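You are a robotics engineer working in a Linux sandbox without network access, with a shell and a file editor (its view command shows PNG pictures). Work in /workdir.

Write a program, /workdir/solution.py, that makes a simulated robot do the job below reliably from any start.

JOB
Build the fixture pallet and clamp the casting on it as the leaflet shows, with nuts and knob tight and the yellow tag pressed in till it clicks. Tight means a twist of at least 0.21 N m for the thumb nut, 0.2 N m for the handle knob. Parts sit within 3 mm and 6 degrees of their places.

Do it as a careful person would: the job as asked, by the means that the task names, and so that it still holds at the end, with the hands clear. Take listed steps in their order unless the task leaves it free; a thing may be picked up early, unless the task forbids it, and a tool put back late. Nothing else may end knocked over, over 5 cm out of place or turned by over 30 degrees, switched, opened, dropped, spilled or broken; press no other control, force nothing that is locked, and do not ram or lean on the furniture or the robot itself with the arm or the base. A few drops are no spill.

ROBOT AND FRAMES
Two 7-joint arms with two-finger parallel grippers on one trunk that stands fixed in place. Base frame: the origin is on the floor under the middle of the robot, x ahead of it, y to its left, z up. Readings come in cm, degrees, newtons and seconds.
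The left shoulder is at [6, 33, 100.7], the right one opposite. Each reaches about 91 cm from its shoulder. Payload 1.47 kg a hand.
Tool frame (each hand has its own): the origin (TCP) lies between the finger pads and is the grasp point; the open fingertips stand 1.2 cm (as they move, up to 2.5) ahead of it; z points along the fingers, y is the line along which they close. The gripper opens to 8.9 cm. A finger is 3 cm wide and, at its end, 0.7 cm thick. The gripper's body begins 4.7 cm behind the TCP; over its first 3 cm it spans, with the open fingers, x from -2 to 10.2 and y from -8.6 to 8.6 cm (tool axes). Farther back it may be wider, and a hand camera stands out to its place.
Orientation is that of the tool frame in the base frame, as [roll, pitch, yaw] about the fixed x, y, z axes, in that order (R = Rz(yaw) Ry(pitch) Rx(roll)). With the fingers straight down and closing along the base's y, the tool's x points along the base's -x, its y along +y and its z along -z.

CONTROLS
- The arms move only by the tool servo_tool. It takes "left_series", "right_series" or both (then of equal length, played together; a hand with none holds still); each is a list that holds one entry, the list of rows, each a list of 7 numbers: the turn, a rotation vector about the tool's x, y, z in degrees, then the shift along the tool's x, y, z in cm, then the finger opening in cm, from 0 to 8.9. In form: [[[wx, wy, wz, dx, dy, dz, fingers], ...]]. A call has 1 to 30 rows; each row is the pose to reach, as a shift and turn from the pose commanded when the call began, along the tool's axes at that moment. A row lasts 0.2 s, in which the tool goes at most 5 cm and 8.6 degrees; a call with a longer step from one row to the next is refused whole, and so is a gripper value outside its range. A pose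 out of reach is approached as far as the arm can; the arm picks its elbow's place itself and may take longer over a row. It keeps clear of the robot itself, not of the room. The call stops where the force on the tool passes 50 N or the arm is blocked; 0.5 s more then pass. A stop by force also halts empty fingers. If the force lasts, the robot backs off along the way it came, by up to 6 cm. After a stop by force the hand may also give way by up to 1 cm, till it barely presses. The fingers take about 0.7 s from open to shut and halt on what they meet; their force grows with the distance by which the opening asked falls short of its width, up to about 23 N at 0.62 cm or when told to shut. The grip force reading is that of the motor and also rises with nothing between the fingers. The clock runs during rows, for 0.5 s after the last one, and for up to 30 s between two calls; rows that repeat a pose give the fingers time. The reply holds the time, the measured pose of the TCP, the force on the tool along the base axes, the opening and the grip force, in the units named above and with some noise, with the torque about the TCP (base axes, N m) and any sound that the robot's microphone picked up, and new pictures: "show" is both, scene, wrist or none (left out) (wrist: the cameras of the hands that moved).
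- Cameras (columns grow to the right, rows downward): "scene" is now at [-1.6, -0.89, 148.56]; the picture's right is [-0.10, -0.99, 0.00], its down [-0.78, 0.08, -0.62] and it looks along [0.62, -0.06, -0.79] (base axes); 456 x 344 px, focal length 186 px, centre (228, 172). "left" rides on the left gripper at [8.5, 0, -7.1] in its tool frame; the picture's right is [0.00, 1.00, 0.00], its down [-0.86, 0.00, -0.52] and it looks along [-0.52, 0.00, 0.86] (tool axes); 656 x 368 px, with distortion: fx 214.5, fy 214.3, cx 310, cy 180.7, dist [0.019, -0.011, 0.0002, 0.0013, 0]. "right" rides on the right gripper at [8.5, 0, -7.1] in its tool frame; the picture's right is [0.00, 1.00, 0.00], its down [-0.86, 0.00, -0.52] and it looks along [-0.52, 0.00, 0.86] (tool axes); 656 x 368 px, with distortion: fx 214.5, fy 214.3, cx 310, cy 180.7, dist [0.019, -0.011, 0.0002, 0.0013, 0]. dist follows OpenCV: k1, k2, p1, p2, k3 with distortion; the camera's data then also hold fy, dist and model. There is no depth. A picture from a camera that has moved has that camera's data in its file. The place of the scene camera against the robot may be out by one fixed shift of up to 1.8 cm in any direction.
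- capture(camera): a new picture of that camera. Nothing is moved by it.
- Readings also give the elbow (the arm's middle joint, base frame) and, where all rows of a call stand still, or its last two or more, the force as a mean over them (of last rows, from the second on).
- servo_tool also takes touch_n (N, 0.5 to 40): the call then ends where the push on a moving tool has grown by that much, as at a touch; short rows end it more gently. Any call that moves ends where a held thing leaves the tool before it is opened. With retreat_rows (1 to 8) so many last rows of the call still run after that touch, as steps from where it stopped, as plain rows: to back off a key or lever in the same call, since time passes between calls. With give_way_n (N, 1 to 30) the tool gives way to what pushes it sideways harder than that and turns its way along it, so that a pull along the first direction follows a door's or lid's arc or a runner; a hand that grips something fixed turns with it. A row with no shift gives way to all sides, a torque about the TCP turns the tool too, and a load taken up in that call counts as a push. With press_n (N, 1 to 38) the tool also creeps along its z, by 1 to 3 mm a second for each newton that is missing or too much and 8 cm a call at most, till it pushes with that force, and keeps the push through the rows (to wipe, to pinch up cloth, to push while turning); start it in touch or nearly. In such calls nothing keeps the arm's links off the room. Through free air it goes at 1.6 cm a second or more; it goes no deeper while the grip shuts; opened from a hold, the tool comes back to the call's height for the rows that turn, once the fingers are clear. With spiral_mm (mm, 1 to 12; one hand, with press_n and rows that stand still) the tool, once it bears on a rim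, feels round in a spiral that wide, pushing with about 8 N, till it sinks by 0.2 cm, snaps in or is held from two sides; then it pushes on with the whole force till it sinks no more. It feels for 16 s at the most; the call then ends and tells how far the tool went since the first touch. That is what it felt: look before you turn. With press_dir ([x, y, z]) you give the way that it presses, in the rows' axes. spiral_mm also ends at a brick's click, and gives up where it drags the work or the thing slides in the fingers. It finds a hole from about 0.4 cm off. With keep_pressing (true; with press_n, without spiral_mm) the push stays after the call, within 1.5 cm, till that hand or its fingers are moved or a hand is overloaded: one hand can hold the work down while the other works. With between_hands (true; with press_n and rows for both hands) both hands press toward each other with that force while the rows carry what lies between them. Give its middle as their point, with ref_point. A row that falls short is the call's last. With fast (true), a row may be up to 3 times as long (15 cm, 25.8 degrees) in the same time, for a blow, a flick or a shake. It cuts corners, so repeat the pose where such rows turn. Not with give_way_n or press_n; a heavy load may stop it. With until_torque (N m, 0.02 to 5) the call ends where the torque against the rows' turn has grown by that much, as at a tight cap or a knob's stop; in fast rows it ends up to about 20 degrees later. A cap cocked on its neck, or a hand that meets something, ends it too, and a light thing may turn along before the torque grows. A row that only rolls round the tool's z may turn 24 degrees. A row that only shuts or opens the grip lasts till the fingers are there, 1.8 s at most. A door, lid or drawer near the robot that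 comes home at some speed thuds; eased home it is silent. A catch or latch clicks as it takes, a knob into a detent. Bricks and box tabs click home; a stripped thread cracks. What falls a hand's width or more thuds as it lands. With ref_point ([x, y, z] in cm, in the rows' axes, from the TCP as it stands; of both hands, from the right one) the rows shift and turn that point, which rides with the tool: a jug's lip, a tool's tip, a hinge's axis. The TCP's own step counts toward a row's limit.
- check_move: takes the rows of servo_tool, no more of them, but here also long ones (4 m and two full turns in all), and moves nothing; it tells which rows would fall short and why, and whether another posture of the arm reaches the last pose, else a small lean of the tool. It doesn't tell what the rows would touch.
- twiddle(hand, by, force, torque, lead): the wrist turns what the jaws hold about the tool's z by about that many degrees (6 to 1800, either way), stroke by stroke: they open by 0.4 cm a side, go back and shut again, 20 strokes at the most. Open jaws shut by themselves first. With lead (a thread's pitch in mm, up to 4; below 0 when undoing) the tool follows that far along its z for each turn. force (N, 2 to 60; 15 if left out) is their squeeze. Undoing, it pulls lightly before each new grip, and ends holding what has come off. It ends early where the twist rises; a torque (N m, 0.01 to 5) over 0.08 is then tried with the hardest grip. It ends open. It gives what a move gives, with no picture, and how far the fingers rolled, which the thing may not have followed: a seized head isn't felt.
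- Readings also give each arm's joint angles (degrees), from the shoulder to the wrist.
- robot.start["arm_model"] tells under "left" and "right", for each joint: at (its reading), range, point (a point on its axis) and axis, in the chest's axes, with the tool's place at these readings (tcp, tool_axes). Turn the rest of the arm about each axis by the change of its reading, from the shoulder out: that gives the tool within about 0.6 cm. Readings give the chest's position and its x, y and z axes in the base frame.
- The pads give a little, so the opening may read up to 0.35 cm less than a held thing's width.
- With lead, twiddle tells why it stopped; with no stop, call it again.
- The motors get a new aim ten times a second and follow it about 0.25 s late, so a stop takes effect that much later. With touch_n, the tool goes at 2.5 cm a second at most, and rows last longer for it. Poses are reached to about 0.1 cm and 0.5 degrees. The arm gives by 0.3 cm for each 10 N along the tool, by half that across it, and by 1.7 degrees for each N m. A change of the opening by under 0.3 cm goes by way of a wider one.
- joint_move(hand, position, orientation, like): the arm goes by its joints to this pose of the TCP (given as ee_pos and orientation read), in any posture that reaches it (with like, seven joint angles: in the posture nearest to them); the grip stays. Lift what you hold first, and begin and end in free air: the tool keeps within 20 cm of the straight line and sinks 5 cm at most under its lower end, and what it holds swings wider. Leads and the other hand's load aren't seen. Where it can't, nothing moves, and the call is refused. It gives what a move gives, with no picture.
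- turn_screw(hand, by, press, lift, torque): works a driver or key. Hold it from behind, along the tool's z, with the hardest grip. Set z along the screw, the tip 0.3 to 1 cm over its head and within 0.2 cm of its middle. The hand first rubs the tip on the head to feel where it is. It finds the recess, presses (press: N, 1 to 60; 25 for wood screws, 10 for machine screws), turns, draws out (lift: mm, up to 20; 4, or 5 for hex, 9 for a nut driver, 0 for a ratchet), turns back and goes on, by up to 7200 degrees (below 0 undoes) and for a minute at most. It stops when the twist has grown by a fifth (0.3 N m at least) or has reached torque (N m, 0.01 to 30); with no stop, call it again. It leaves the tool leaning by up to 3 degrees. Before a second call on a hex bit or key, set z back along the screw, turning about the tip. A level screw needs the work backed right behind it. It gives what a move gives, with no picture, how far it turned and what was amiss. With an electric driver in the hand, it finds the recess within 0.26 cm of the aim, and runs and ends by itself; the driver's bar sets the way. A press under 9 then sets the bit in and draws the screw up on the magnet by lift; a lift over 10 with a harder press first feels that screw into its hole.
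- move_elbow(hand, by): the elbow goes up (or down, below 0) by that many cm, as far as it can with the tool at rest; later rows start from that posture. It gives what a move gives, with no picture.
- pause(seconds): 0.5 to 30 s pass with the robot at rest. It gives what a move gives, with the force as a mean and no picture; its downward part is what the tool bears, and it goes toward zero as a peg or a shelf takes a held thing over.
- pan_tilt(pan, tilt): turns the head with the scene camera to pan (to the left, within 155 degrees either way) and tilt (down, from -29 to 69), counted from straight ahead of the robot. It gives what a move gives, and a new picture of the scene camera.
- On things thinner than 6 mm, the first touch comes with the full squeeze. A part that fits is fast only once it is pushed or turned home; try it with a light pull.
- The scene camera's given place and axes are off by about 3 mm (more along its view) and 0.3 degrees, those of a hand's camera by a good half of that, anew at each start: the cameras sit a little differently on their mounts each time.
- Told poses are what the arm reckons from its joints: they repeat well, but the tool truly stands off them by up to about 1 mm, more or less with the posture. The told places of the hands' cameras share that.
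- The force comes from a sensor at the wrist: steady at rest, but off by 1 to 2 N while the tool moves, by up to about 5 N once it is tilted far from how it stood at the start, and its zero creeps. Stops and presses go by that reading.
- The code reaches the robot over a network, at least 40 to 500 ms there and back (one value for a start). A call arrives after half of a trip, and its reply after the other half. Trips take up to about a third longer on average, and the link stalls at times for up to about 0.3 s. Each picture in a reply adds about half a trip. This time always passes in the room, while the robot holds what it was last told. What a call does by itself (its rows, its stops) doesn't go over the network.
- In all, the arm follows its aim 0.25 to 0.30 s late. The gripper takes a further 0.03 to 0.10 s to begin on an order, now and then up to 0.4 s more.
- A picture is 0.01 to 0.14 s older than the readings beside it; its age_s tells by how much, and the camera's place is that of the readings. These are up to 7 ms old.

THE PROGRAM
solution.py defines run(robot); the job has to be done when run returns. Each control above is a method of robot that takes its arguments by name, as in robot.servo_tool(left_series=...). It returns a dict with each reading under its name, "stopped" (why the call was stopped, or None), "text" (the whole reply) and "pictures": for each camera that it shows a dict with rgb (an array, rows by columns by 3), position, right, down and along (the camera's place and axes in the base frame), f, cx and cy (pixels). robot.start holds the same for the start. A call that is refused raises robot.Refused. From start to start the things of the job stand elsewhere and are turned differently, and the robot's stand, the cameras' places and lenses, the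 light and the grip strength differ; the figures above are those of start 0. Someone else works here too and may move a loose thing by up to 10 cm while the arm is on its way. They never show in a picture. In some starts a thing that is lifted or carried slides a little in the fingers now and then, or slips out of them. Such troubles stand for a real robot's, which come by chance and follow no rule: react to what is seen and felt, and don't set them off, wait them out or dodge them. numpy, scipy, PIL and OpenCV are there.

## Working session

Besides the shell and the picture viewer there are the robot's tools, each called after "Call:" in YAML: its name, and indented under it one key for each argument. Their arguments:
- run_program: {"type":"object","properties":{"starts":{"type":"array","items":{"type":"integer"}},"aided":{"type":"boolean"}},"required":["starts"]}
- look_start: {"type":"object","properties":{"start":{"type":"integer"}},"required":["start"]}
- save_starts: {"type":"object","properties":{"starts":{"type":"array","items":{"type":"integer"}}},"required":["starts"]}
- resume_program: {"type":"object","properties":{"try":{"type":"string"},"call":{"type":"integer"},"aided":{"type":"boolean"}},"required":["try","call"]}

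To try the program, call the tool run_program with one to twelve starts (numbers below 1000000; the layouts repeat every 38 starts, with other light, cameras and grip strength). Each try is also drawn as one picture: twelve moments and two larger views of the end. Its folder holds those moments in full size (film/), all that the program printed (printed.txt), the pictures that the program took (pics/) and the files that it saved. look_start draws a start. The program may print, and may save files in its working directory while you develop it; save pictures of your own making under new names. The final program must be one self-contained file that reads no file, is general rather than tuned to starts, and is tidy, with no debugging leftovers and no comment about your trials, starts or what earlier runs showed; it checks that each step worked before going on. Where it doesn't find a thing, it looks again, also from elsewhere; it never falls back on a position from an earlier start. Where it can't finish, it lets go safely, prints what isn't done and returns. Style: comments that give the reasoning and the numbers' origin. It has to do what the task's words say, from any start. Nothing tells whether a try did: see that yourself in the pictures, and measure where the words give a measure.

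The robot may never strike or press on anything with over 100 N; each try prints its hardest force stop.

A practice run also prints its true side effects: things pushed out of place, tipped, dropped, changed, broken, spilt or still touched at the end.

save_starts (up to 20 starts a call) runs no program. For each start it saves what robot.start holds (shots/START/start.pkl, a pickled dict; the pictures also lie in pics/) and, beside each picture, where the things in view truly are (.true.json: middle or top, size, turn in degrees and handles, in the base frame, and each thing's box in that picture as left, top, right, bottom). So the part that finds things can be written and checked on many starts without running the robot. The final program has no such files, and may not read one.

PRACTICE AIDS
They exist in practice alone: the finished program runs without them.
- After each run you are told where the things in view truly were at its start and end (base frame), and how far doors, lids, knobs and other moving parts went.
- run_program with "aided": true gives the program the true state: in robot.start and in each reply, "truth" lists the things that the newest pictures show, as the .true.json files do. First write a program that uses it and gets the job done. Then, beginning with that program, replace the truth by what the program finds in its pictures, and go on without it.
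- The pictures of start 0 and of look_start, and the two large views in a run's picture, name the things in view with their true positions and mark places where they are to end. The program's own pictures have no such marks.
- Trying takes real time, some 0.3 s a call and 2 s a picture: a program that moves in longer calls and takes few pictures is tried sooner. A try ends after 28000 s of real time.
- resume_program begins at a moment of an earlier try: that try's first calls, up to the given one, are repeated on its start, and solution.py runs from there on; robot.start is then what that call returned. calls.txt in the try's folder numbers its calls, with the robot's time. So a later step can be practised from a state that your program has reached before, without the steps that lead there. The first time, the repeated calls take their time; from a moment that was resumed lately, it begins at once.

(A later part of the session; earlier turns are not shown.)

```bash
cd /workdir && head -c 29000 src/8_job.py
```

```text
# ---------------------------------------------------------------- the leaflet's steps

class Step:
    """One part to fit: its seat in the pallet's frame, and how far above the seat it first meets its bush or stud."""

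    def __init__(self, shape, guide, bottom, yaw=0.0, hole=0.0):
        self.shape, self.entry = shape, guide[2] - bottom
        self.seat = pose((guide[0], guide[1], bottom - shape.low)) @ spin(Z, yaw) @ pose((-hole, 0, 0))
        self.screwed = shape in (NUT, KNOB)
        self.lift = max(self.entry + 3, 13.6 - bottom)      # it has to get over the clamp studs
        self.drop = 0.35 if shape is WASHER else 0.0        # the pads reach below a washer


# Each part's bottom is the top of the one under it. The far posts go first, while the near ones are not yet in the way.
STEPS = ([Step(POST, bush, -1.1) for bush in BUSHES[:4]]
         + [Step(TAG, BUSHES[5], -0.6), Step(DATUM, BUSHES[4], -1.1)]
         + [Step(PILLAR, CENTRE_STUD, 0), Step(SPIGOT, CENTRE_STUD, 4.6), Step(NUT, CENTRE_STUD, 7.5)]
         + [Step(BLOCK, HANDLE_STUD, TONGUE, 90), Step(KNOB, HANDLE_STUD, TONGUE + 2.2)]
         + [Step(SLEEVE, stud, 0) for stud in CLAMP_STUDS]
         + [Step(CASTING, CENTRE_STUD, 5.5, 90)]
         + [Step(FINGER, stud, 8.9, bearing(-stud), -1.1) for stud in CLAMP_STUDS]
         + [Step(WASHER, stud, 9.9) for stud in CLAMP_STUDS]
         + [Step(NUT, stud, 10.4) for stud in CLAMP_STUDS])

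# The survey: each camera's x and y from the pallet's middle, and the tool's lean and roll. The pictures overlap all
# over the table and show the pallet from three sides for the calibration.
SURVEY = {'left': [(-5, 46, 0, 0), (5, 44, 25, 0), (-5, 26, 0, 0), (6, 14, 20, 0), (-4, 2, 0, -80), (-4, 8, 0, 70),
                   (-10, 34, 0, 50), (-14, 42, 0, -20), (5, 34, 25, 0)],
          'right': [(-5, -50, 0, 0), (6, -50, 25, 0), (6, -33, 25, 0), (-5, -32, 0, 0), (-16, -42, 0, -50), (-5, -24, 0, 50),
                    (7, -14, 25, 0), (-6, -6, 0, -70), (-6, 0, 0, 80)]}
PARKED = {'left': pose((36, 46, 108), turn(Z * 180) @ DOWN), 'right': pose((36, -46, 108), turn(Z * 180) @ DOWN)}
SIGHT = np.array([-0.515, 0, 0.857])    # where a hand's camera looks, in the tool frame
PITCH = 0.11                            # of the threads, as the nuts were seen to sink
TWIST = 0.3                             # N m: 0.21 is asked; the rest covers the torque sensor's error
# Where to try next when a part stands on the rim: rings about as close as the fit is loose.
PECKS = np.vstack([np.zeros((1, 3))] + [circle(0.08 * k, 0, 6 * k) for k in (1, 2, 3)])


class Job:
    def __init__(self, robot):
        self.robot, self.world = robot, None
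        self.arms = {side: Arm(robot, side) for side in SIDES}

    # ---------------------------------------------------------------- getting about

    def obstacles(self, *without):
        return Obstacles(self.world.heights(without))

    def above(self, arm, tool):
        """The pose over tool from which the hand, with what it holds, can travel freely."""
        load = apply(arm.hold, arm.held.shape.surface[::3]) if arm.held else None
        return raised(tool, self.obstacles().lifts(tool[None], arm.opening, load)[0])

    def travel(self, arm, goal, **options):
        """Takes a hand up, across and down to goal, once the other hand is out of the way."""
        for other in self.arms.values():
            if other is not arm and difference(other.at, PARKED[other.side])[0] > 3:
                self.fly(other, PARKED[other.side])
        self.fly(arm, goal, **options)

    def fly(self, arm, goal, **options):
        way = arm.way_to(goal)
        load = apply(arm.hold, arm.held.shape.surface[::3]) if arm.held else None
        need = way[:, 2, 3] + self.obstacles().lifts(way, arm.opening, load)
        # The way climbs gently and has a single crest, so that cutting its corners costs no clearance.
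        along = np.linalg.norm(way[:, :2, 3] - way[0, :2, 3], axis=1)
        need = (need - 0.6 * abs(along[:, None] - along)).max(1)
        way[:, 2, 3] = np.minimum(np.maximum.accumulate(need), np.maximum.accumulate(need[::-1])[::-1])
        pace = 0.55 if arm.held and arm.held.shape is CASTING else 1.0
        legs = [paced(leg, step * pace, 8 * pace) for leg, step in (([arm.at, way[0]], 3), (way, 4.5), ([way[-1], goal], 2.5))]
        arm.aim = arm.at
        # The last pose is held for a row: a picture is older than its readings.
        if follow({arm: np.concatenate(legs + [[goal]])}, **options)['stopped']:
            raise Mishap(f'the {arm.side} hand was stopped on its way')

    def withdraw(self, arm):
        """Straight up into free air."""
        arm.line(self.above(arm, arm.aim))

    # ---------------------------------------------------------------- looking

    def sweep(self, pallet):
        """Both cameras' pictures of the whole table, from 29 cm above it."""
        views = {side: [] for side in SIDES}
        for stations in zip(*SURVEY.values()):
            paths = {}
            for (side, arm), (x, y, lean, roll) in zip(self.arms.items(), stations):
                eye = np.r_[pallet[:2, 3] + (x, y), 103]
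                axes = reaching(side, eye, lean, roll)
                goals = pose(eye - axes @ CAMERA - np.outer(np.arange(30), unit((eye - SHOULDERS[side]) * (1, 1, 0))), axes)
                goal = goals[np.argmax(posture(side, goals)[0] < 62)]       # drawn in till it is within reach
                arm.aim, paths[arm] = arm.at, np.concatenate([paced(arm.way_to(goal)), [goal]])
            follow(paths, show='wrist')
            for side, arm in self.arms.items():
                views[side].append(arm.view())
        return views

    def survey(self):
        """Finds the pallet, the cameras' true mounts, the rack, the leaflet and the parts."""
        follow({arm: paced(arm.way_to(PARKED[side])) for side, arm in self.arms.items()})
        for pan in (0, 12, -12):
            scene = View(self.robot.pan_tilt(pan=pan, tilt=48)['pictures']['scene'])
            rough = rough_pallet(scene)
            if rough is not None:
                views = self.sweep(rough)
                pallet, errors, sightings = calibrate(views, rough)
                if sightings >= 6:
                    break
        else:
            raise Mishap('the pallet is not to be seen')
        scene.told[:3, 3] += pallet[:3, 3] - rough[:3, 3]
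        for side, arm in self.arms.items():
            arm.mount, arm.error = views[side][0].mount, errors[side]
            arm.read(arm.reply)
            for view in views[side]:
                view.told[:3, 3] -= arm.error
        views = views['left'] + views['right']
        self.world = World(pallet)
        self.world.find_rack(views)
        self.world.find_leaflet(views, scene)
        self.world.identify(self.world.things, views)
        note('survey', pallet[:3, 3], bearing(pallet[:3, 0]), errors, sightings, self.world)  # dev

    def survey_again(self):
        for arm in self.arms.values():
            self.fly(arm, PARKED[arm.side])
        views = sum(self.sweep(self.world.pallet).values(), [])
        self.world.find_rack(views)
        self.world.identify([thing for thing in self.world.things if not thing.placed], views)
        note('survey again', self.world)  # dev

    def look_at(self, place, seen=(), distance=17):
        """A picture of a place, from a side that differs from those already seen."""
        choices, obstacles = [], self.obstacles()
        lean, roll = grid((0, 20, 40), np.arange(-150, 151, 30)).T
        for side, arm in self.arms.items():
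            axes = reaching(side, place, lean, roll)
            tools = pose(place - axes @ (CAMERA + distance * SIGHT), axes)
            tools = raised(tools, obstacles.lifts(tools, OPEN))
            eyes = apply(tools, [CAMERA])[:, 0]
            far, turned = difference(tools, arm.at)
            cost = strain(side, tools) + far / 25 + turned / 180 + np.linalg.norm(eyes - place, axis=1) / 8 \
                + ramp(angle(eyes - place, Z), 35, 70) * 3
            cost += 4 * ramp(-np.min([angle(eyes - place, v.eye - place) for v in seen] + [np.full(len(eyes), 90)], 0), -45, 0)
            sight = place + (eyes - place)[:, None] * np.linspace(0.25, 0.9, 12)[:, None]
            cost += 3 * (sight[..., 2] < obstacles.top(sight, 0.8)).any(1)
            choices.append((cost.min(), side, tools[cost.argmin()]))
        cost, side, tool = min(choices, key=lambda choice: choice[0])
        if not np.isfinite(cost):
            raise Mishap('a place is out of sight')
        self.travel(self.arms[side], tool, show='wrist')
        return self.arms[side].view()

    def seek(self, thing, place, views=()):
        """Looks for a thing that was moved or dropped near place; if it isn't there, all over the table."""
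        views = list(views)
        for _ in range(2):
            views.append(self.look_at(place, views, 27))
            self.world.identify([thing], views, place, 16)
            note('seek', thing)  # dev
            if thing.merit > 0.75 * SURE[thing.shape]:
                return
        self.survey_again()

    def confirm(self, thing, view):
        """Corrects a thing's pose from a close picture; one in doubt is also seen from another side."""
        world, shape, place = self.world, thing.shape, thing.place
        world.hide([view], world.others(thing))
        T, score = world.refine(shape, thing.pose, [view], 0.25)
        snap(f'look {score:.2f} was {thing.merit:.2f} {T[:3, 3] - place}', shape, T, view)  # dev
        stayed = np.linalg.norm(T[:3, 3] - place) < 0.7 and score > max(0.5 * thing.merit, 0.2)
        if stayed and (thing.checked or abs(T[2, 2]) > 0.999 and world.sure(Thing(shape, T, score + 0.08))):
            thing.pose, thing.checked = thing.pose if thing.leaning else T, True
        else:
            views = [view, self.look_at(place, [view])]
            world.identify([thing], views, place, 3)
            note('second look', thing)  # dev
            [snap(f'second {thing.merit:.2f}', shape, thing.pose, v) for v in views if thing.pose is not None]  # dev
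            thing.checked = thing.merit > 0.55 * SURE[shape]
            if not thing.checked:
                self.seek(thing, place, views)
        self.notice(view, thing)

    def notice(self, view, known):
        """Follows up other loose things that the picture no longer shows where they were."""
        world = self.world
        for thing in world.others(known):
            if thing.placed or thing.shape is CASTING or np.linalg.norm(view.eye - thing.place) > 28:
                continue
            world.hide([view], world.others(thing))
            if view.sees(apply(thing.pose, thing.shape.surface[::5])).all() and \
                    world.refine(thing.shape, thing.pose, [view], 0.2)[1] < 0.3 * thing.merit:
                found = world.search(thing.shape, [view], world.others(thing), thing.place, 12, count=1)
                note('notice', thing, found[:1])  # dev
                if found and found[0].merit > 0.9 * SURE[thing.shape]:
                    thing.pose, thing.merit, thing.leaning, thing.checked = found[0].pose, found[0].merit, False, False

    def feel_hold(self, arm, view, sideways, down, pitch):
        """Corrects how the part sits in the fingers, which leave it free only in the plane of the pads.

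        One picture hardly tells a slide down from one sideways. So first only the likely freedoms are fitted, and
        any other change is believed only if it fits clearly better.
        """
        shape, start = arm.held.shape, arm.at @ arm.hold
        level = unit(np.cross(arm.at[:3, 1], Z))
        axes = np.transpose([level, arm.at[:3, 1], np.cross(level, arm.at[:3, 1])])
        best, to_beat = start, max(merit(shape, start[None], [view], held=True)[0], 0.15)
        scores = [to_beat]  # dev
        for reach, gain in (((sideways, 0, down, 0, pitch, 0), 0.04), ((0.25, 0, 0.5, 0, 7, 0), 0.15)):
            T, score = fit(shape, start, [view], reach, axes, 8, held=True)
            scores += [score, (T[:3, 3] - start[:3, 3]) @ axes, round(turn_of(T[:3, :3] @ start[:3, :3].T) @ axes[:, 1], 1)]  # dev
            if score > to_beat + gain:
                best, to_beat = T, score
        snap(f'hold {to_beat:.2f} {(best[:3, 3] - start[:3, 3]) @ axes} ' + ' '.join(str(np.round(x, 2)) for x in scores), shape, best, view, start)  # dev
        arm.hold = inverse(arm.at) @ best

    def bush_offset(self, view, seat):
        """The arm's error at this posture, from how the bushes near the seat appear shifted."""
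        shifts, weights = [np.zeros(3)], [0.1]
        for k, u, v in sight_bushes(view, self.world.pallet, 0.4):
            bush, ray = self.world.on_pallet(BUSHES[k]), view.pose[:3, :3] @ inverse(view.K) @ (u, v, 1)
            shifts.append(view.eye + ray * (bush[2] - view.eye[2]) / ray[2] - bush)
            weights.append(1 / (1 + np.linalg.norm((bush - seat[:3, 3])[:2]) / 3))
            note('  bush', k, shifts[-1], weights[-1])  # dev
        return np.average(shifts, 0, weights)

    # ---------------------------------------------------------------- taking and putting

    def fetch(self, planner, things):
        """Picks up the best of the things; returns the plan that it was picked up for."""
        looked = None
        for _ in range(7):
            things = [thing for thing in things if thing.pose is not None]
            if not things:
                raise Mishap(f'no {planner.shape.name} is to be seen')
            plan = planner.best(things)
            note('plan', plan)  # dev
            if not np.isfinite(plan.cost):
                self.make_room(things)
                continue
            arm, thing = self.arms[plan.side], plan.thing
            arm.opening = OPEN
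            hover = self.above(arm, plan.grasp)
            far, turned = difference(arm.at, hover)
            # A picture from where the hand now is cancels most of the arm's and the camera's errors.
            if looked == (thing, arm) and thing.checked and far < 6 and turned < 35:
                self.pick(arm, plan)
                return plan
            self.travel(arm, hover, show='wrist')
            self.confirm(thing, arm.view())
            looked = thing, arm
            things = [thing] if thing.checked else [t for t in self.world.things if t.shape is thing.shape and not t.placed]
        raise Mishap(f'the {planner.shape.name} does not hold still in the pictures')

    def make_room(self, things):
        """Moves aside the neighbour that keeps the fingers from the things."""
        pairs = [(np.linalg.norm(other.place - thing.place) - other.shape.radius, thing, other) for thing in things
                 for other in self.world.others(thing) if not other.placed and other.shape is not CASTING]
        for distance, thing, other in sorted(pairs, key=lambda pair: pair[0]):
            planner = Planner(self.world, self.arms, other.shape, None, 0)
            if distance < 9 and np.isfinite(planner.best([other]).cost):
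                self.set_down(self.fetch(planner, [other]))
                return
        raise Mishap(f'there is no way to grip the {things[0].shape.name}')

    def pick(self, arm, plan):
        thing, grasp = plan.thing, plan.grasp
        roomy = self.obstacles(thing).room(grasp[None], hand_points(plan.width, plan.width + 4 * CLEARANCE)[0], 0.2)[0] > 0.12
        arm.opening = min(plan.width + (4 if roomy else 2) * CLEARANCE, OPEN)
        # Quickly to 1 cm over whatever stands near the fingers, and from there by feel.
        near = raised(grasp, 1 - min(self.obstacles().room(grasp[None], hand_points(plan.width, OPEN)[0], 1.6)[0], -1))
        over = raised(near, max(arm.at[2, 3] - near[2, 3], 0))
        arm.aim = arm.at
        follow({arm: np.concatenate([paced([arm.at, over]), [over], paced([over, near], 2.5)])})
        arm.settle(near)
        if arm.lower(grasp[2, 3] + 0.08, 7, 0.5) > 0.3:
            thing.checked = False
            raise Mishap(f'the fingers met something on the way to the {thing.shape.name}')
        error = (inverse(arm.at) @ grasp)[:3, 3]
        arm.grip(0, show='wrist')
        note('gripped', arm.gap, error)  # dev
        if not -0.4 < arm.gap - plan.width < 0.3:
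            arm.grip(min(max(plan.width, arm.gap) + 2 * CLEARANCE, OPEN))
            thing.checked = False
            raise Mishap(f'the fingers did not close well on the {thing.shape.name}')
        arm.held, arm.hold, arm.width = thing, pose(error * (1, 0, 1)) @ plan.hold, float(arm.gap)
        if thing.shape is CASTING:
            arm.hold = arm.hold @ inverse(SAGGING)
        else:
            self.feel_hold(arm, arm.view(), 0.1, 0.1 * thing.leaning, 6 * thing.leaning)
        thing.pose, thing.checked = None, False
        # Slowly at first, since it may be on a pin or in a hole.
        arm.line(raised(arm.aim, {SLEEVE: 4, CASTING: 7}.get(thing.shape, 1.5)), 1.0)

    def still_held(self, arm):
        if abs(arm.gap - arm.width) > 0.35:
            raise Mishap(f'the {arm.held.shape.name} slipped from the fingers')

    def carry(self, arm, goal, height):
        """Brings the held part to that height over goal and sees how it sits in the fingers now."""
        self.still_held(arm)
        self.travel(arm, raised(goal, height) @ inverse(arm.hold), show='wrist')
        self.still_held(arm)
        view = arm.view()
        if arm.held.shape is not CASTING:
            self.feel_hold(arm, view, 0, 0.15, 0)
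            return view
        for reach in (0.7, 0.2):        # its sag changes as the hand leans to level it
            T, score = fit(CASTING, arm.at @ arm.hold, [view], np.array([1, 1, 1, 6, 6, 4]) * reach, rounds=12)
            snap(f'casting {score:.2f} {(T - arm.at @ arm.hold)[:3, 3]} {turn_of(T[:3, :3] @ (arm.at @ arm.hold)[:3, :3].T)}', CASTING, T, view)  # dev
            if score < 0.3:
                raise Mishap('the casting is not seen well in the hand')
            arm.hold = inverse(arm.at) @ T
            arm.aim = arm.at
            arm.line(raised(goal, height if reach > 0.5 else 4) @ inverse(arm.hold), 1.0, 2.5)
            arm.grip(0, show='wrist')
            view = arm.view()
        arm.hold = inverse(arm.at) @ fit(CASTING, arm.at @ arm.hold, [view], (0.15, 0.15, 0.15, 1, 1, 1), rounds=10)[0]
        return view

    def let_go(self, arm, T):
        """Opens the fingers, leaving the part at T, and returns a picture of it from above."""
        thing, arm.held = arm.held, None
        thing.pose, thing.leaning = T, False
        arm.grip(min(arm.gap + 2 * CLEARANCE + 0.1, OPEN))
        self.withdraw(arm)
        arm.grip(OPEN, show='wrist')
        return arm.view()

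    def set_down(self, plan):
        """Puts the held part on a free spot, to be gripped anew."""
        arm = self.arms[plan.side]
        self.carry(arm, plan.goal, 3)
        tool = plan.goal @ inverse(arm.hold)
        arm.settle(raised(tool, 0.6))
        arm.lower(tool[2, 3] - 0.2, 4, 0.2)
        self.let_go(arm, pose((*(arm.at @ arm.hold)[:2, 3], plan.goal[2, 3]), plan.goal[:3, :3]))

    def insert(self, arm, step, seat):
        """Lowers the held part into its bush or onto its stud; returns how far above the seat it stays."""
        tool = seat @ inverse(arm.hold)
        arm.settle(raised(tool, step.entry + 0.35))
        caught = step.entry - (0.12 if step.screwed else 0.4)
        for peck in PECKS @ turn(Z * bearing(tool[:3, 0])).T:
            if peck.any():
                up = raised(arm.aim, 0.25)
                follow({arm: np.array([up, pose((*(tool[:2, 3] + peck[:2]), up[2, 3]), tool[:3, :3])])})
            left = arm.lower(tool[2, 3] + step.drop, 5, 0.3 if step.entry < 2 else 0.5)
            note(f'  insert peck {peck[:2]} left {left:.2f} of {step.entry:.2f}', (arm.at - tool)[:2, 3], arm.force)  # dev
            self.still_held(arm)
            if left + step.drop < caught:
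                return left if left < 0.2 or step.screwed else arm.lower(tool[2, 3] + step.drop, 12)
        raise Mishap(f'the {step.shape.name} does not go in')

    def click(self, arm, seat):
        """Presses the tag home, harder and harder till it is heard to click."""
        for force in (15, 25, 35):
            arm.lower((seat @ inverse(arm.hold))[2, 3] - 1.3, force, 0.15)
            note('  press', force, arm.at @ arm.hold[:, 3] - seat[:, 3], arm.heard)  # dev
            if 'click' in arm.heard:
                return
        note('the tag did not click')  # dev

    # ---------------------------------------------------------------- screwing

    def start_thread(self, arm, seat):
        """Turns the held nut with a light push till a pull shows that the thread has caught."""
        middle = (arm.at @ arm.hold)[:3, 3]
        for _ in range(4):
            arc = pose(middle) @ spin(Z, -np.arange(10, 201, 10)) @ pose(-middle) @ arm.aim
            free = np.isfinite(strain(arm.side, arc) + self.obstacles().cost(arc, arm.width))
            degrees = max(10 * np.argmin(np.r_[free, False]), 50)
            arm.line(raised(arm.aim, -0.13))        # 4 N, by the arm's give
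            turned, _ = arm.swivel(middle, degrees, PITCH * degrees / 360, until_torque=0.15)
            pushing = arm.force[2]
            arm.line(raised(arm.aim, 0.13))
            before = arm.force[2]
            arm.line(raised(arm.aim, 0.22))
            note(f'  thread turned {turned:.0f} push {pushing} then {before} pull {arm.force[2]}', arm.at @ arm.hold[:, 3] - seat[:, 3])  # dev
            self.still_held(arm)
            if before - arm.force[2] > 2.5:
                arm.line(raised(arm.aim, -0.22))
                return (arm.at @ arm.hold)[:3, 3]
            arm.swivel(middle, -turned)
            arm.lower(arm.at[2, 3] - 1, 4, 0.2)
        raise Mishap(f'the {arm.held.shape.name} does not take the thread')

    def screwing_grip(self, thing, seat, arm):
        """The hand, its pose at the seat and the stroke that turn a nut fastest."""
        holds, _, costs = grips(thing.shape)
        poses = variants(thing.shape, seat)
        centred = np.linalg.norm(np.cross(holds[:, :3, 3] - Z * np.mean(HANDLES[thing.shape][0][2:]), holds[:, :3, 2]), axis=1) < 0.6
        table = handling(thing.shape, poses, self.obstacles(thing), 1.5, centred)
        stroke = 15 * room_to_turn(table)
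        straight = (holds[:, 2, 2] < -0.999) & (abs(holds[:, 0, 3]) < 0.01)
        seconds = 360 * (0.4 / np.where(straight, 24, 8) + 4 / np.maximum(stroke, 1))       # for one turn
        cost = seconds / 8 + 0.3 * table + 2 * costs + 2 * (np.array(SIDES) != arm.side)[:, None, None]
        k, p, g = np.unravel_index(cost.argmin(), cost.shape)
        if not np.isfinite(cost.min()) or stroke[k, p, g] < 15:
            raise Mishap(f'there is no room to turn the {thing.shape.name}')
        return self.arms[SIDES[k]], poses[p] @ holds[g], stroke[k, p, g]

    def tighten(self, thing, seat, arm):
        """Runs a nut that has caught down its thread, stroke by stroke, till it resists with TWIST."""
        middle, height = thing.place.copy(), thing.place[2] - seat[2, 3]
        width = HANDLES[thing.shape][0][1]
        former = arm
        arm, tool, stroke = self.screwing_grip(thing, pose((*middle[:2], seat[2, 3])), arm)
        note('screwing', arm.side, stroke, angle(tool[:3, 2], -Z), height)  # dev
        arm.opening = width + 2 * CLEARANCE + 0.1
        self.travel(arm, raised(tool, height + 2))
        arm.settle(raised(tool, height + 2))
        if arm.lower(tool[2, 3] + height + 0.08, 7, 0.5) > 0.3:
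            raise Mishap(f'the fingers met something on the way to the {thing.shape.name}')
        arm.aim = pose((*tool[:2, 3], arm.aim[2, 3]), tool[:3, :3])
        total, tight = 0, False
        while not tight:
            if total > 360 * 16:
                raise Mishap(f'the {thing.shape.name} does not get tight')
            arm.grip(0)
            if abs(arm.gap - width) > 0.35:
                raise Mishap(f'the {thing.shape.name} is not on its stud')
            closed = arm.force  # dev
            turned, stopped = arm.swivel(middle, stroke, until_torque=0.12)
            note(f'  stroke {total:.0f}+{turned:.0f} {stopped} h {height:.2f}', closed, arm.force, arm.torque)  # dev
            stops = 0
            while stopped and stroke - turned > 10 and not tight:
                more, stopped = arm.swivel(middle, min(stroke - turned, 120), pace=5, until_torque=TWIST)
                turned, stops = turned + more, stops + stopped
                note(f'   slow +{more:.0f} {stopped}', arm.force, arm.torque, arm.heard)  # dev
                tight = stops == 2
            total += turned
            arm.grip(width + 2 * CLEARANCE + 0.1)
            if not tight:
                sink = min(height, PITCH * turned / 360)
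                arm.swivel(middle, -turned)
                arm.line(raised(arm.aim, -sink)) if sink > 0.01 else None
                height -= sink
        thing.pose = seat
        self.withdraw(arm)
        arm.grip(OPEN, show='wrist')
        return arm.view()

    # ---------------------------------------------------------------- the job

    def seated(self, thing, step, seat, view):
        """Makes sure from pictures that the part is on its seat; returns how far above it stands, or None if it's gone."""
        views = [view]
        for _ in range(2):
            self.world.hide(views, [other for other in self.world.others(thing) if other.pose[2, 3] > seat[2, 3]
                                    or np.linalg.norm((other.place - seat[:3, 3])[:2]) > 3])
            reach = (0.06, 0.06, 0.2, 0, 0, 0 if step.shape.round else 3)
            T, score = max((fit(step.shape, raised(seat, up), views, reach, rounds=6) for up in span(0, step.entry, 0.8)),
                           key=lambda result: result[1] - 0.05 * (result[0][2, 3] > seat[2, 3] + 0.3))
            snap(f'seated {score:.2f} {(T - seat)[:3, 3]} {difference(T, seat)[1]:.1f}', step.shape, T, views[-1], seat)  # dev
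            if score > 0.55 * SURE[step.shape] and T[2, 3] < seat[2, 3] + 0.3:
                break
            if len(views) == 1:
                views.append(self.look_at(seat[:3, 3], views))
        return T[2, 3] - seat[2, 3] if score > 0.4 * SURE[step.shape] else None

    def fit_part(self, step):
        world = self.world
        seat = world.pallet @ step.seat
        planner = Planner(world, self.arms, step.shape, raised(seat, step.drop), step.lift, step.screwed)
        things = [thing for thing in world.things if thing.shape is step.shape and not thing.placed]
        if all(thing.pose is None for thing in things):
            self.survey_again()
        for _ in range(5):
            plan = self.fetch(planner, things)
            if plan.final:
                break
            self.set_down(plan)
            things = [plan.thing]
        else:
            raise Mishap(f'the {step.shape.name} does not come to lie well')
        arm, thing = self.arms[plan.side], plan.thing
        goal = raised(plan.goal, -step.drop)
        view = self.carry(arm, goal, 7.5 if step.shape is CASTING else step.entry + (3.5 if step.entry < 2 else 2))
        if step.seat[2, 3] + step.shape.low < 0 and step.shape is not BLOCK:
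            goal = pose(self.bush_offset(view, goal)) @ goal
        left = self.insert(arm, step, goal)
        if step.shape is TAG:
            self.click(arm, goal)
        if step.screwed:
            middle = self.start_thread(arm, goal)
            thing.pose, arm.held = pose(middle), None
            arm.grip(arm.gap + 2 * CLEARANCE + 0.1)
            view = self.tighten(thing, seat, arm)
        else:
            view = self.let_go(arm, seat)
        proud = self.seated(thing, step, seat, view)
        note('fitted', step.shape.name, left, proud)  # dev
        thing.placed = True

    def recover(self):
        """After a mishap: the hands go up, and what they hold is put down or, if it has fallen, looked for."""
        for arm in self.arms.values():
            arm.aim = arm.at
            self.withdraw(arm)
            thing = arm.held
            if thing and abs(arm.gap - arm.width) < 0.35:
                self.put_aside(arm)
            arm.held = None
            arm.grip(OPEN)
            if thing and thing.pose is None:
                self.seek(thing, np.r_[arm.at[:2, 3], TABLE + 2])

    def put_aside(self, arm):
        thing = arm.held
        spots, _ = Planner(self.world, self.arms, thing.shape, None, 0).spots(thing, 20)
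        now = arm.at @ arm.hold
        goals = self.world.settled(thing.shape, pose(np.reshape(spots, (-1, 3)), now[:3, :3]))
        tools = goals @ inverse(arm.hold)
        cost = strain(arm.side, raised(tools, 8)) + self.obstacles().cost(tools, arm.width) + difference(tools, arm.at)[0] / 30
        if len(cost) and np.isfinite(cost.min()):
            self.set_down(Plan(0, thing, arm.side, now, 0,
```

```bash
cd /workdir && tail -c 1100 src/8_job.py; echo ------; cat dev/footer.py dev/build.py dev/lib.py dev/s.py dev/n.sh dev/c.sh dev/v.py
```

```text
 cost = strain(arm.side, raised(tools, 8)) + self.obstacles().cost(tools, arm.width) + difference(tools, arm.at)[0] / 30
        if len(cost) and np.isfinite(cost.min()):
            self.set_down(Plan(0, thing, arm.side, now, 0, goals[cost.argmin()], False))


def run(robot):
    job, left = Job(robot), list(STEPS)
    begin(job, left)  # dev
    try:
        job.survey()
        while left:
            checkpoint(job, left[0])  # dev
            for attempt in range(5):
                try:
                    if attempt:
                        job.recover()
                    job.fit_part(left[0])
                    break
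                except (Mishap, robot.Refused) as mishap:
                    print(f'{left[0].shape.name}: {mishap}')
                    note('MISHAP', mishap)  # dev
            else:
                raise Mishap('giving up')
            left.pop(0)
    except (Mishap, robot.Refused) as mishap:
        print(f'Stopped: {mishap}. Not done:', ', '.join(step.shape.name for step in left))
    for arm in job.arms.values():
        job.fly(arm, PARKED[arm.side])
------


# ================================================================ development only
import base64, os, pickle, time, traceback, zlib
np.set_printoptions(precision=2, suppress=True, linewidth=200)
DEV = dict(n=0, t=0.0, snaps=[], sheet=0, mishaps=0, job=None, real=time.time(), cpu=time.process_time())
SHAPES = {s.name: s for s in RESTS}
Thing.__repr__ = lambda t: f'<{t.shape.name} ' + ('?' if t.pose is None else f'{t.place} z{t.pose[:3, 2]} yaw {bearing(t.pose[:3, 0]):.0f} m{t.merit:.2f}' + ' lean' * t.leaning + ' placed' * t.placed) + '>'
World.__repr__ = lambda w: '\n    '.join([f'rack {None if w.rack is None else (w.rack[:3, 3], bearing(w.rack[:3, 0]))} leaflet {w.leaflet[:3, 3]}'] + [repr(t) for t in w.things])
Plan.__repr__ = lambda p: f'{p.thing} {p.side} cost {p.cost:.1f} ' + (f'final {p.final} lean {angle(p.grasp[:3, 2], -Z):.0f}->{angle((p.goal @ inverse(p.hold))[:3, 2], -Z):.0f} w {p.width} hold {p.hold[:3, 3]} goal {p.goal[:3, 3]}' if np.isfinite(p.cost) else '')


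class Spy:
    def __init__(self, robot):
        self.robot, self.start, self.Refused = robot, robot.start, robot.Refused

    def __getattr__(self, name):
        def call(**k):
            short = {a: (f'{len(b[0])}rows last {np.round(b[0][-1], 2).tolist()}' if a.endswith('series') else b) for a, b in k.items() if b != 'none'}
            try:
                r = getattr(self.robot, name)(**k)
            except Exception as e:
                note('REFUSED', name, short, e)
                raise
            DEV['n'] += 1
            DEV['t'] = r.get('time_s', DEV['t'])
            sides = [s for s in SIDES if s + '_series' in k or k.get('hand') == s]
            text = ' | '.join(l for l in r['text'].splitlines() if not l.startswith(('left_', 'right_', 'time_s', 'chest', 'head')) and 'joints allow' not in l)
            with open('calls.log', 'a') as f:
                f.write(f"{DEV['n']} t={DEV['t']} real={time.time() - DEV['real']:.0f} {name} {short} " + ' '.join(
                    f"p={r[s + '_ee_pos']} o={r[s + '_orientation']} F={r[s + '_force']} T={r[s + '_torque']} gap={r[s + '_finger_gap']} j={r[s + '_joint angles']}" for s in sides) + f' {text}\n')
            return r
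        return call


def note(*a):
    with open('notes.txt', 'a') as f:
        f.write(f"[{DEV['n']} {DEV['t']:.0f}s cpu{time.process_time() - DEV['cpu']:.0f}] " + ' '.join(f'{x:.2f}' if isinstance(x, float) else str(x) for x in a) + '\n')
    if a[0] == 'MISHAP':
        DEV['mishaps'] += 1
        if DEV['mishaps'] >= CONFIG.get('mishaps', 99):
            raise SystemError('too many mishaps')


def snap(text, shape, T, view, prior=None, size=200):
    k = DEV['sheet'] * 40 + len(DEV['snaps'])
    note(f'  snap{k}', shape.name, text)
    pickle.dump(dict(k=k, text=text, shape=shape.name, T=T, prior=prior, told=view.told, mount=view.mount, free=cv2.imencode('.png', view.open)[1], call=DEV['n']), open('snaps.pkl', 'ab'))
    u, v, d = view.project(T[None, :3, 3])
    half = (shape.radius * 1.3 + .8) * view.K[0, 0] / d[0]
    s = size / 2 / half
    A = np.array([[s, 0, size / 2 - s * u[0]], [0, s, size / 2 - s * v[0]]])
    im = (255 * (cv2.warpAffine(view.rgb[:, :, ::-1], A, (size, size), flags=cv2.INTER_CUBIC) / 255.) ** .8).astype(np.uint8)
    TT, E = shape.facing(T[None], view.eye)
    E = shape.outlines[E]
    u, v, _ = view.project(E[..., :3], TT)
    for a, b, w in zip(u[0], v[0], np.abs(E[..., 3:]).sum(-1)[0]):
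        if w:
            cv2.circle(im, (int((a * s + A[0, 2]) * 16), int((b * s + A[1, 2]) * 16)), 12, (255, 0, 255), -1, cv2.LINE_AA, 4)
    for c, w in (((0, 0, 0), 3), ((0, 255, 255), 1)):
        cv2.putText(im, f"{k} c{DEV['n']} {' '.join(text.split()[:2])}", (2, 12), 0, .42, c, w)
    DEV['snaps'].append(im)
    ims = DEV['snaps'] + [0 * im] * (-len(DEV['snaps']) % 8)
    cv2.imwrite(f"snaps{DEV['sheet']}.jpg", np.vstack([np.hstack(ims[i:i + 8]) for i in range(0, len(ims), 8)]), [cv2.IMWRITE_JPEG_QUALITY, 92])
    if len(DEV['snaps']) == 40:
        DEV['snaps'], DEV['sheet'] = [], DEV['sheet'] + 1


def checkpoint(job, step):
    w = job.world
    state = dict(n=DEV['n'], step=STEPS.index(step), pallet=w.pallet, rack=w.rack, leaflet=w.leaflet,
                 things=[{k: v for k, v in vars(t).items() if k not in ('shape', 'views')} for t in w.things],
                 arms={s: (a.mount, a.error, a.aim, a.opening) for s, a in job.arms.items()})
    pickle.dump(state, open(f"state{state['step']:02d}.pkl", 'wb'))
    note(f"=== step {state['step']} {step.shape.name} real {time.time() - DEV['real']:.0f}")


def restore(job, state):
    job.world = w = World(state['pallet'])
    w.rack, w.leaflet, DEV['n'] = state['rack'], state['leaflet'], state['n']
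    for t, d in zip(w.things, state['things']):
        vars(t).update(d)
    for s, a in job.arms.items():
        a.mount, a.error, a.aim, a.opening = state['arms'][s]
        a.read(a.reply)


def begin(job, left):
    DEV['job'] = job
    if 'steps' in CONFIG:
        left[:] = [STEPS[i] for i in CONFIG['steps']]
    if 'state' in CONFIG:
        state = pickle.loads(zlib.decompress(base64.b64decode(CONFIG['state'])))
        left[:] = [s for s in left if STEPS.index(s) >= state['step']]
        job.survey = lambda: restore(job, state)


_run = run


def run(robot):
    try:
        _run(Spy(robot))
    except Exception:
        note('CRASH', traceback.format_exc())
        print(traceback.format_exc()[-100:])
    note('END real', time.time() - DEV['real'])
    print(f"sim {DEV['t']:.0f} real {time.time() - DEV['real']:.0f} cpu {time.process_time() - DEV['cpu']:.0f} calls {DEV['n']}")
"""build.py final | build.py [steps=0,1,2] [mishaps=3] [state=runs/x/state05.pkl] [extra=file.py]"""
import sys, glob, base64, zlib, pickle
src=''.join(open(f).read() for f in sorted(glob.glob('/workdir/src/[0-9]*.py')))
if sys.argv[1:]==['final']:
    src=''.join(l for l in src.splitlines(True) if not l.rstrip().endswith('# dev'))
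else:
    c=dict(a.split('=') for a in sys.argv[1:]); C={}
    if 'steps' in c:
        C['steps']=[i for p in c['steps'].split(',') for i in range(int(p.split('-')[0]),int(p.split('-')[-1])+1)]
    if 'mishaps' in c: C['mishaps']=int(c['mishaps'])
    if 'state' in c:
        b=open(c['state'],'rb').read(); C['state']=base64.b64encode(zlib.compress(b)).decode(); print('resume at call',pickle.loads(b)['n'])
    src+=f'\nCONFIG = {C!r}\n'+open('/workdir/dev/footer.py').read()
    if 'extra' in c: src+=open(c['extra']).read()
compile(src,'s','exec'); open('/workdir/solution.py','w').write(src); print(len(src.splitlines()),'lines')
import glob, json, pickle, sys, time, os
sys.path.insert(0,'/workdir/dev')
for f in sorted(glob.glob('/workdir/src/[0-9]*.py')): exec(compile(open(f).read(), f, 'exec'))
from mos import mos
np.set_printoptions(precision=2, suppress=True, linewidth=200)
def loadpic(path):
    d=json.load(open(path.replace('.png','.json'))); d['rgb']=cv2.imread(path)[:,:,::-1].copy(); return d
def draw(shape,T,view,half=None,size=240,col=(255,0,255),gamma=.8):
    u,v,d=view.project(T[None,:3,3]); half=half or (shape.radius*1.35+.3)*view.K[0,0]/d[0]
    s=size/2/half; A=np.array([[s,0,size/2-s*u[0]],[0,s,size/2-s*v[0]]])
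    im=cv2.warpAffine(view.rgb[:,:,::-1],A,(size,size),flags=cv2.INTER_CUBIC); im=(255*(im/255.)**gamma).astype(np.uint8)
    if col:
        TT,E=shape.facing(T[None],view.eye); E=shape.outlines[E]; u,v,_=view.project(E[...,:3],TT); vis=np.abs(E[...,3:]).sum(-1)
        for a,b,w in zip(u[0],v[0],vis[0]):
            if w: cv2.circle(im,(int((a*s+A[0,2])*16),int((b*s+A[1,2])*16)),16,col,-1,cv2.LINE_AA,4)
    return im
def label(im,t): cv2.putText(im,t,(2,12),0,.42,(0,0,0),3); cv2.putText(im,t,(2,12),0,.42,(0,255,255),1); return im
RUNS=sorted(glob.glob('/workdir/runs/011_*'))+sorted(glob.glob('/workdir/runs/008_*'))
def survey_data(run):
    views={s:[View(loadpic(f),opening=8.9) for f in sorted(glob.glob(f'{run}/pics/*_{s}.png'))[1:]] for s in ('left','right')}
    scene=View(loadpic(sorted(glob.glob(f'{run}/pics/*_scene.png'))[-1]))
    truth=pickle.load(open(f'{run}/truth.pkl','rb')) if os.path.exists(f'{run}/truth.pkl') else []
    return views,scene,truth
def calibrated(run):
    views,scene,truth=survey_data(run); f=f'{run}/cal.pkl'
    if not os.path.exists(f):
        P,err,n=calibrate(views,rough_pallet(scene)); pickle.dump((P,err,{s:views[s][0].mount for s in views}),open(f,'wb'))
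    P,err,m=pickle.load(open(f,'rb'))
    for s in views:
        for v in views[s]: v.mount=m[s]
    return views,scene,truth,P,err
KINDS={s.name:s for s in (POST,TAG,DATUM,PILLAR,SPIGOT,NUT,BLOCK,KNOB,SLEEVE,CASTING,FINGER,WASHER)}
def best_views(views,p,n=4):
    vs=[v for v in views if v.sees(p)[0]]
    return sorted(vs,key=lambda v:np.linalg.norm(v.eye-p))[:n]
def plane_pic(views,T,w,h,s):
    """median picture of the rectangle +-w/2 (x, rows) by +-h/2 (y, columns) in frame T"""
    a=-(np.arange(int(w*s))+.5)/s+w/2; b=-(np.arange(int(h*s))+.5)/s+h/2
    P=apply(T,grid(a,b,[0])); st=[]
    for v in views:
        u,w_,d=v.project(P); u=u.reshape(len(a),-1); w_=w_.reshape(len(a),-1)
        im=sample(v.rgb,u,w_).astype(np.float32); ok=(sample(v.free*255,u,w_)>250)&(d.reshape(len(a),-1)>3); im[~ok]=np.nan; st.append(im)
    import warnings; warnings.simplefilter('ignore')
    return np.nan_to_num(np.nanmedian(st,0))[:,:,::-1].astype(np.uint8).copy()
def ticks(im,w,h,s,st=5):
    for x in np.arange(-100,100,st):
        r=int((w/2-x)*s); c=int((h/2-x)*s)
        cv2.line(im,(0,r),(im.shape[1],r),(0,200,0)); cv2.putText(im,str(x),(0,r-1),0,.4,(255,0,255))
        cv2.line(im,(c,0),(c,im.shape[0]),(0,200,0)); cv2.putText(im,str(x),(c,10),0,.4,(255,0,255))
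    return im
def snaps(run):
    run=run if run.startswith('/') else '/workdir/runs/'+run
    js=[(f,json.load(open(f))) for f in sorted(glob.glob(run+'/pics/*.json')) if 'true' not in f and 'scene' not in f]
    P=np.array([d['position'] for f,d in js]); A=np.array([d['along'] for f,d in js]); out=[]
    with open(run+'/snaps.pkl','rb') as f:
        while True:
            try: s=pickle.load(f)
            except EOFError: break
            s['run']=run; s['shape']=KINDS[s['shape']]
            e=np.linalg.norm(P-s['told'][:3,3]-0*P,axis=1)*0+np.linalg.norm(A-s['told'][:3,2],axis=1)*100
            side=np.array(['left' in f for f,_ in js]); st=pickle.load(open(sorted(glob.glob(run+'/state*.pkl'))[0],'rb'))['arms']
            err=np.where(side[:,None],st['left'][1],st['right'][1])
            e=e+np.linalg.norm(P-err-s['told'][:3,3],axis=1)
            s['file']=js[e.argmin()][0].replace('.json','.png'); s['side']='left' if side[e.argmin()] else 'right'; out.append(s)
    return out
def snapview(s):
    v=View(loadpic(s['file'])); v.told,v.mount=s['told'],s['mount']; v.free=v.open=cv2.imdecode(s['free'],0); return v
def draw2(shape,Ts,view,size=320,gamma=.7,margin=.5):
    T=Ts[0]; u,v,d=view.project(T[None,:3,3]); half=(shape.radius*1.15+margin)*view.K[0,0]/d[0]
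    s=size/2/half; A=np.array([[s,0,size/2-s*u[0]],[0,s,size/2-s*v[0]]])
    im=cv2.warpAffine(view.rgb[:,:,::-1],A,(size,size),flags=cv2.INTER_CUBIC); im=(255*(im/255.)**gamma).astype(np.uint8)
    for T,col in zip(Ts,((0,255,0),(255,0,255),(255,255,0))):
        if T is None: continue
        TT,E=shape.facing(T[None],view.eye); E=shape.outlines[E]; u,v,_=view.project(E[...,:3],TT); vis=np.abs(E[...,3:]).sum(-1)
        for a,b,w in zip(u[0],v[0],vis[0]):
            if w: cv2.circle(im,(int((a*s+A[0,2])*16),int((b*s+A[1,2])*16)),14,col,-1,cv2.LINE_AA,4)
    return im
"""compact summary of runs: s.py 013 [start]"""
import sys,glob,re
for d in sorted(glob.glob(f'/workdir/runs/{sys.argv[1]}_start{sys.argv[2] if len(sys.argv)>2 else "*"}')):
    print('##',d.split('/')[-1]); out=[];cur=None
    for l in open(d+'/notes.txt'):
        m=re.match(r'\[(\d+) (\d+)s cpu(\d+)\] +(.*)',l)
        if not m: continue
        n,t,_,x=m.groups(); t=int(t)
        if x.startswith('=== step') or x.startswith('END'):
            real=float(x.split()[-1])
            if cur: out.append(f"{cur['h']}@{cur['n']} {t-cur['t']}s/{real-cur['r']:.0f} "+re.sub(r'(p{4,})',lambda m:f'p*{len(m.group(1))} ',cur['e']))
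            cur=dict(h=x.split()[2]+x.split()[-3][:4] if x[0]=='=' else '',t=t,n=n,e='',r=real)
        elif cur is None: continue
        elif x.startswith('gripped'): cur['e']+='G'
        elif x.startswith('insert'): cur['e']+='p'
        elif x.startswith('second look'): cur['e']+='2'
        elif x.startswith('thread'): cur['e']+='t'
        elif x.startswith('stroke'): cur['e']+='.'
        elif x.startswith('slide'): cur['e']+=' SLIDE '
        elif x.startswith('fitted'): cur['e']+=' ['+' '.join(x.split()[-2:])+']'
        elif x.startswith(('MISHAP','CRASH','REFUSED','the tag','seek','survey again','notice')): cur['e']+=f' <{n}:{x[:48]}> '
    print(' | '.join(out))
#!/bin/bash
# n.sh run from to [pattern to drop]: notes of steps from..to
awk -v a="=== step $2 " -v b="=== step $(($3+1)) " 'index($0,a){p=1} index($0,b){p=0} p' /workdir/runs/$1/notes.txt | grep -v "^    <" | grep -v "${4:-stroke\|bush}" | sed 's/ cpu[0-9]*//; s/z\[-*0\. *-*0\. *1\.\] //; s/final //; s/-0\. /0 /g; s/0\. /0 /g; s/  */ /g; s/rest post/post/; s/thumb nut/nut/; s/clamp //; s/insert peck/peck/' | cut -c1-165
#!/bin/bash
# c.sh run from to: calls
sed -n "$2,$3p" /workdir/runs/$1/calls.log | sed "s/ real=[0-9]*//; s/_series//; s/servo_tool //; s/ j=\[[^]]*\]//; s/-0\.0\([],]\)/0\1/g; s/\.0\([],]\)/\1/g; s/,//g; s/'//g; s/rows last//; s/the force on the tool changed by as much as was asked/touch/; s/ (\(left\|right\) hand)//; s/stopped in row/STOP/" | cut -c1-${4:-210}
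"""v.py run:k,k,k ... : prior green, fit magenta"""
from lib import *
ims=[]
for a in sys.argv[1:]:
    run,ks=a.split(':'); S=snaps(run)
    for k in ks.split(','):
        s=S[int(k)]; ims.append(label(draw2(s['shape'],[s['prior'],s['T']] if s['prior'] is not None else [s['T']],snapview(s)),f"{run[9:]}:{k} {s['text'][:34]}"))
mos(ims,'/tmp/v.png',min(5,len(ims)))
```

```bash
cd /workdir && python dev/s.py 013 | cut -c1-200 | head -150; ls runs/013_start12
```

```text
## 013_start12
0post@11 50s/43 Gp [0.03 0.24] | 1post@24 62s/65 Gp*7  [0.12 0.04] | 2post@57 35s/33 2Gp [0.25 0.17] | 3post@72 212s/263 Gp*37  <188:MISHAP the rest post does not go in> Gp [-0.00 0.10] | 4tag@211 89s
## 013_start23
0post@12 53s/43 Gp [0.22 0.17] | 1post@27 34s/33 Gp [0.19 -0.06] | 2post@41 85s/82 2G2Gp [0.07 0.03] | 3post@71 85s/97 2G <83:MISHAP the right arm does not get there>  <88:seek <rest post [ 47.11 -19.
## 013_start4
0post@11 47s/42 Gp [0.29 0.15] | 1post@25 24s/23  <26:notice <tag [56.63 -1.16 74.85] z[0. 0. 1.] yaw > Gp [0.06 0.23] | 2post@37 54s/50 G <45:MISHAP the right hand was stopped on its way>  <50:seek <
## 013_start8
0post@11 275s/269 Gp*37  <131:MISHAP the rest post does not go in> Gp [0.02 0.15] | 1post@154 27s/27 Gp [0.06 0.17] | 2post@165 42s/50 Gpp [0.36 -0.01] | 3post@183 71s/90 2Gp*8  [-0.02 -0.05] | 4tag@2
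calls.log
calls.txt
film
film.png
notes.txt
pics
printed.txt
snaps.pkl
snaps0.jpg
snaps1.jpg
snaps2.jpg
snaps3.jpg
snaps4.jpg
solution.py
state00.pkl
state01.pkl
state02.pkl
state03.pkl
state04.pkl
state05.pkl
state06.pkl
state07.pkl
state08.pkl
state09.pkl
state10.pkl
state11.pkl
state12.pkl
state13.pkl
state14.pkl
state15.pkl
state16.pkl
state17.pkl
state18.pkl
state19.pkl
```

View /workdir/start0/pics/000_scene.png

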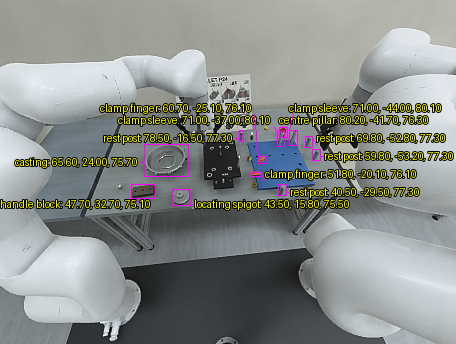

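```bash
cd /workdir && python dev/s.py 013 ; cat runs/013_start12/printed.txt | tail -40 | cut -c1-300
```

```text
## 013_start12
0post@11 50s/43 Gp [0.03 0.24] | 1post@24 62s/65 Gp*7  [0.12 0.04] | 2post@57 35s/33 2Gp [0.25 0.17] | 3post@72 212s/263 Gp*37  <188:MISHAP the rest post does not go in> Gp [-0.00 0.10] | 4tag@211 89s/146 Gp*14  <259:the tag did not click>  [0.15 0.09] | 5ball@263 28s/47 Gp [0.17 -0.20] | 6pill@274 28s/53 Gp [0.03 0.22] | 7spig@286 34s/67 Gp [0.22 0.14] | 8nut@301 132s/333 Gpt....... [0.53 0.06] | 9bloc@359 33s/54 Gp [-0.10 -0.24] | 10knob@373 121s/240 Gpt....... [0.47 0.03] | 11slee@429 42s/44 Gp [-0.02 -0.01] | 12slee@443 41s/58 Gp [0.10 -0.01] | 13cast@461 39s/37 Gp [0.04 -0.01] | 14fing@477 38s/42 2Gp [0.05 -0.06] | 15fing@492 41s/56 2Gp [-0.07 -0.19] | 16wash@506 24s/36 Gp [-0.04 -0.03] | 17wash@518 40s/76 Gp*4  [-0.06 -0.07] | 18nut@540 190s/526 2G2Gptt........ [0.88 0.04] | 19nut@627 652s/1075 2G2G2G2G2G <696:MISHAP the thumb nut does not come to lie well> 2G2G2G2G2G <768:MISHAP the thumb nut does not come to lie well> 2G2G2G2G2G <840:MISHAP the thumb nut does not come to lie well> 2G2G2Gpt....... [0.74 -0.00]
## 013_start23
0post@12 53s/43 Gp [0.22 0.17] | 1post@27 34s/33 Gp [0.19 -0.06] | 2post@41 85s/82 2G2Gp [0.07 0.03] | 3post@71 85s/97 2G <83:MISHAP the right arm does not get there>  <88:seek <rest post [ 47.11 -19.23  76.55] z[ 0.05 -> 2Gp [-0.11 -0.17] | 4tag@103 73s/86 Gp*5  <133:the tag did not click>  [-0.03 0.06] | 5ball@138 25s/31 Gp [0.01 -0.29] | 6pill@149 38s/46 Gp [-0.01 0.05] | 7spig@163 217s/548 Gp*37  <279:MISHAP the locating spigot does not go in>  <284:MISHAP the left arm does not get there> Gpp [0.02 0.19] | 8nut@311 127s/298 Gppt....... [0.82 -0.06] | 9bloc@372 29s/33 Gp [-0.06 -0.28] | 10knob@384 126s/178 Gpt.......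 [0.65 0.08] | 11slee@442 41s/44 Gp [-0.01 -0.03] | 12slee@456 34s/54 Gp [-0.03 -0.13] | 13cast@468 31s/29 G <475:MISHAP the fingers did not close well on the cas> G <484:MISHAP the fingers did not close well on the cas>  <484:CRASH Traceback (most recent call last):> 
## 013_start4
0post@11 47s/42 Gp [0.29 0.15] | 1post@25 24s/23  <26:notice <tag [56.63 -1.16 74.85] z[0. 0. 1.] yaw > Gp [0.06 0.23] | 2post@37 54s/50 G <45:MISHAP the right hand was stopped on its way>  <50:seek <rest post [ 57.82 -37.72  77.3 ] z[0. 0. 1> Gp [0.02 0.13] | 3post@63 36s/34 Gp [0.03 0.01] | 4tag@77 153s/276 Gp*37  <184:MISHAP the tag does not go in>  <189:seek <tag [58.76 21.86 74.85] z[0. 0. 1.] yaw 0 >  <189:MISHAP there is no way to grip the tag>  <193:MISHAP there is no way to grip the tag>  <197:MISHAP there is no way to grip the tag>  <197:CRASH Traceback (most recent call last):> 
## 013_start8
0post@11 275s/269 Gp*37  <131:MISHAP the rest post does not go in> Gp [0.02 0.15] | 1post@154 27s/27 Gp [0.06 0.17] | 2post@165 42s/50 Gpp [0.36 -0.01] | 3post@183 71s/90 2Gp*8  [-0.02 -0.05] | 4tag@218 40s/59 Gp <231:the tag did not click>  [-0.04 0.23] | 5ball@234 31s/42 Gp [0.04 -0.30] | 6pill@246 46s/88 2Gp [0.17 0.09] | 7spig@263 35s/57 Gp [0.07 0.21] | 8nut@275 144s/365 Gpt....... [0.71 0.03] | 9bloc@334 51s/88 Gp*4  [2.62 -0.19] | 10knob@357 363s/773 Gp*37  <477:MISHAP the handle knob does not go in> Gpt....... [0.69 0.06] | 11slee@547 42s/65 Gp [0.40 0.03] | 12slee@561 37s/45 Gp [-0.07 -0.01] | 13cast@574 41s/52 Gp [0.05 0.01] | 14fing@590 63s/83 2Gp [1.84 None] | 15fing@610 46s/75 Gp [1.85 None] | 16wash@627 42s/57 Gp [-0.10 -0.04] | 17wash@641 36s/52 Gp [-0.06 -0.66] | 18nut@655 236s/723 Gptttt <690:MISHAP the thumb nut does not take the thread> Gpt....... [0.81 0.07] | 19nut@760 143s/385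 Gpt....... [0.76 0.06]
rest post: the rest post does not go in
thumb nut: the thumb nut does not come to lie well
thumb nut: the thumb nut does not come to lie well
thumb nut: the thumb nut does not come to lie well
sim 1968 real 3367 cpu 98 calls 931
```

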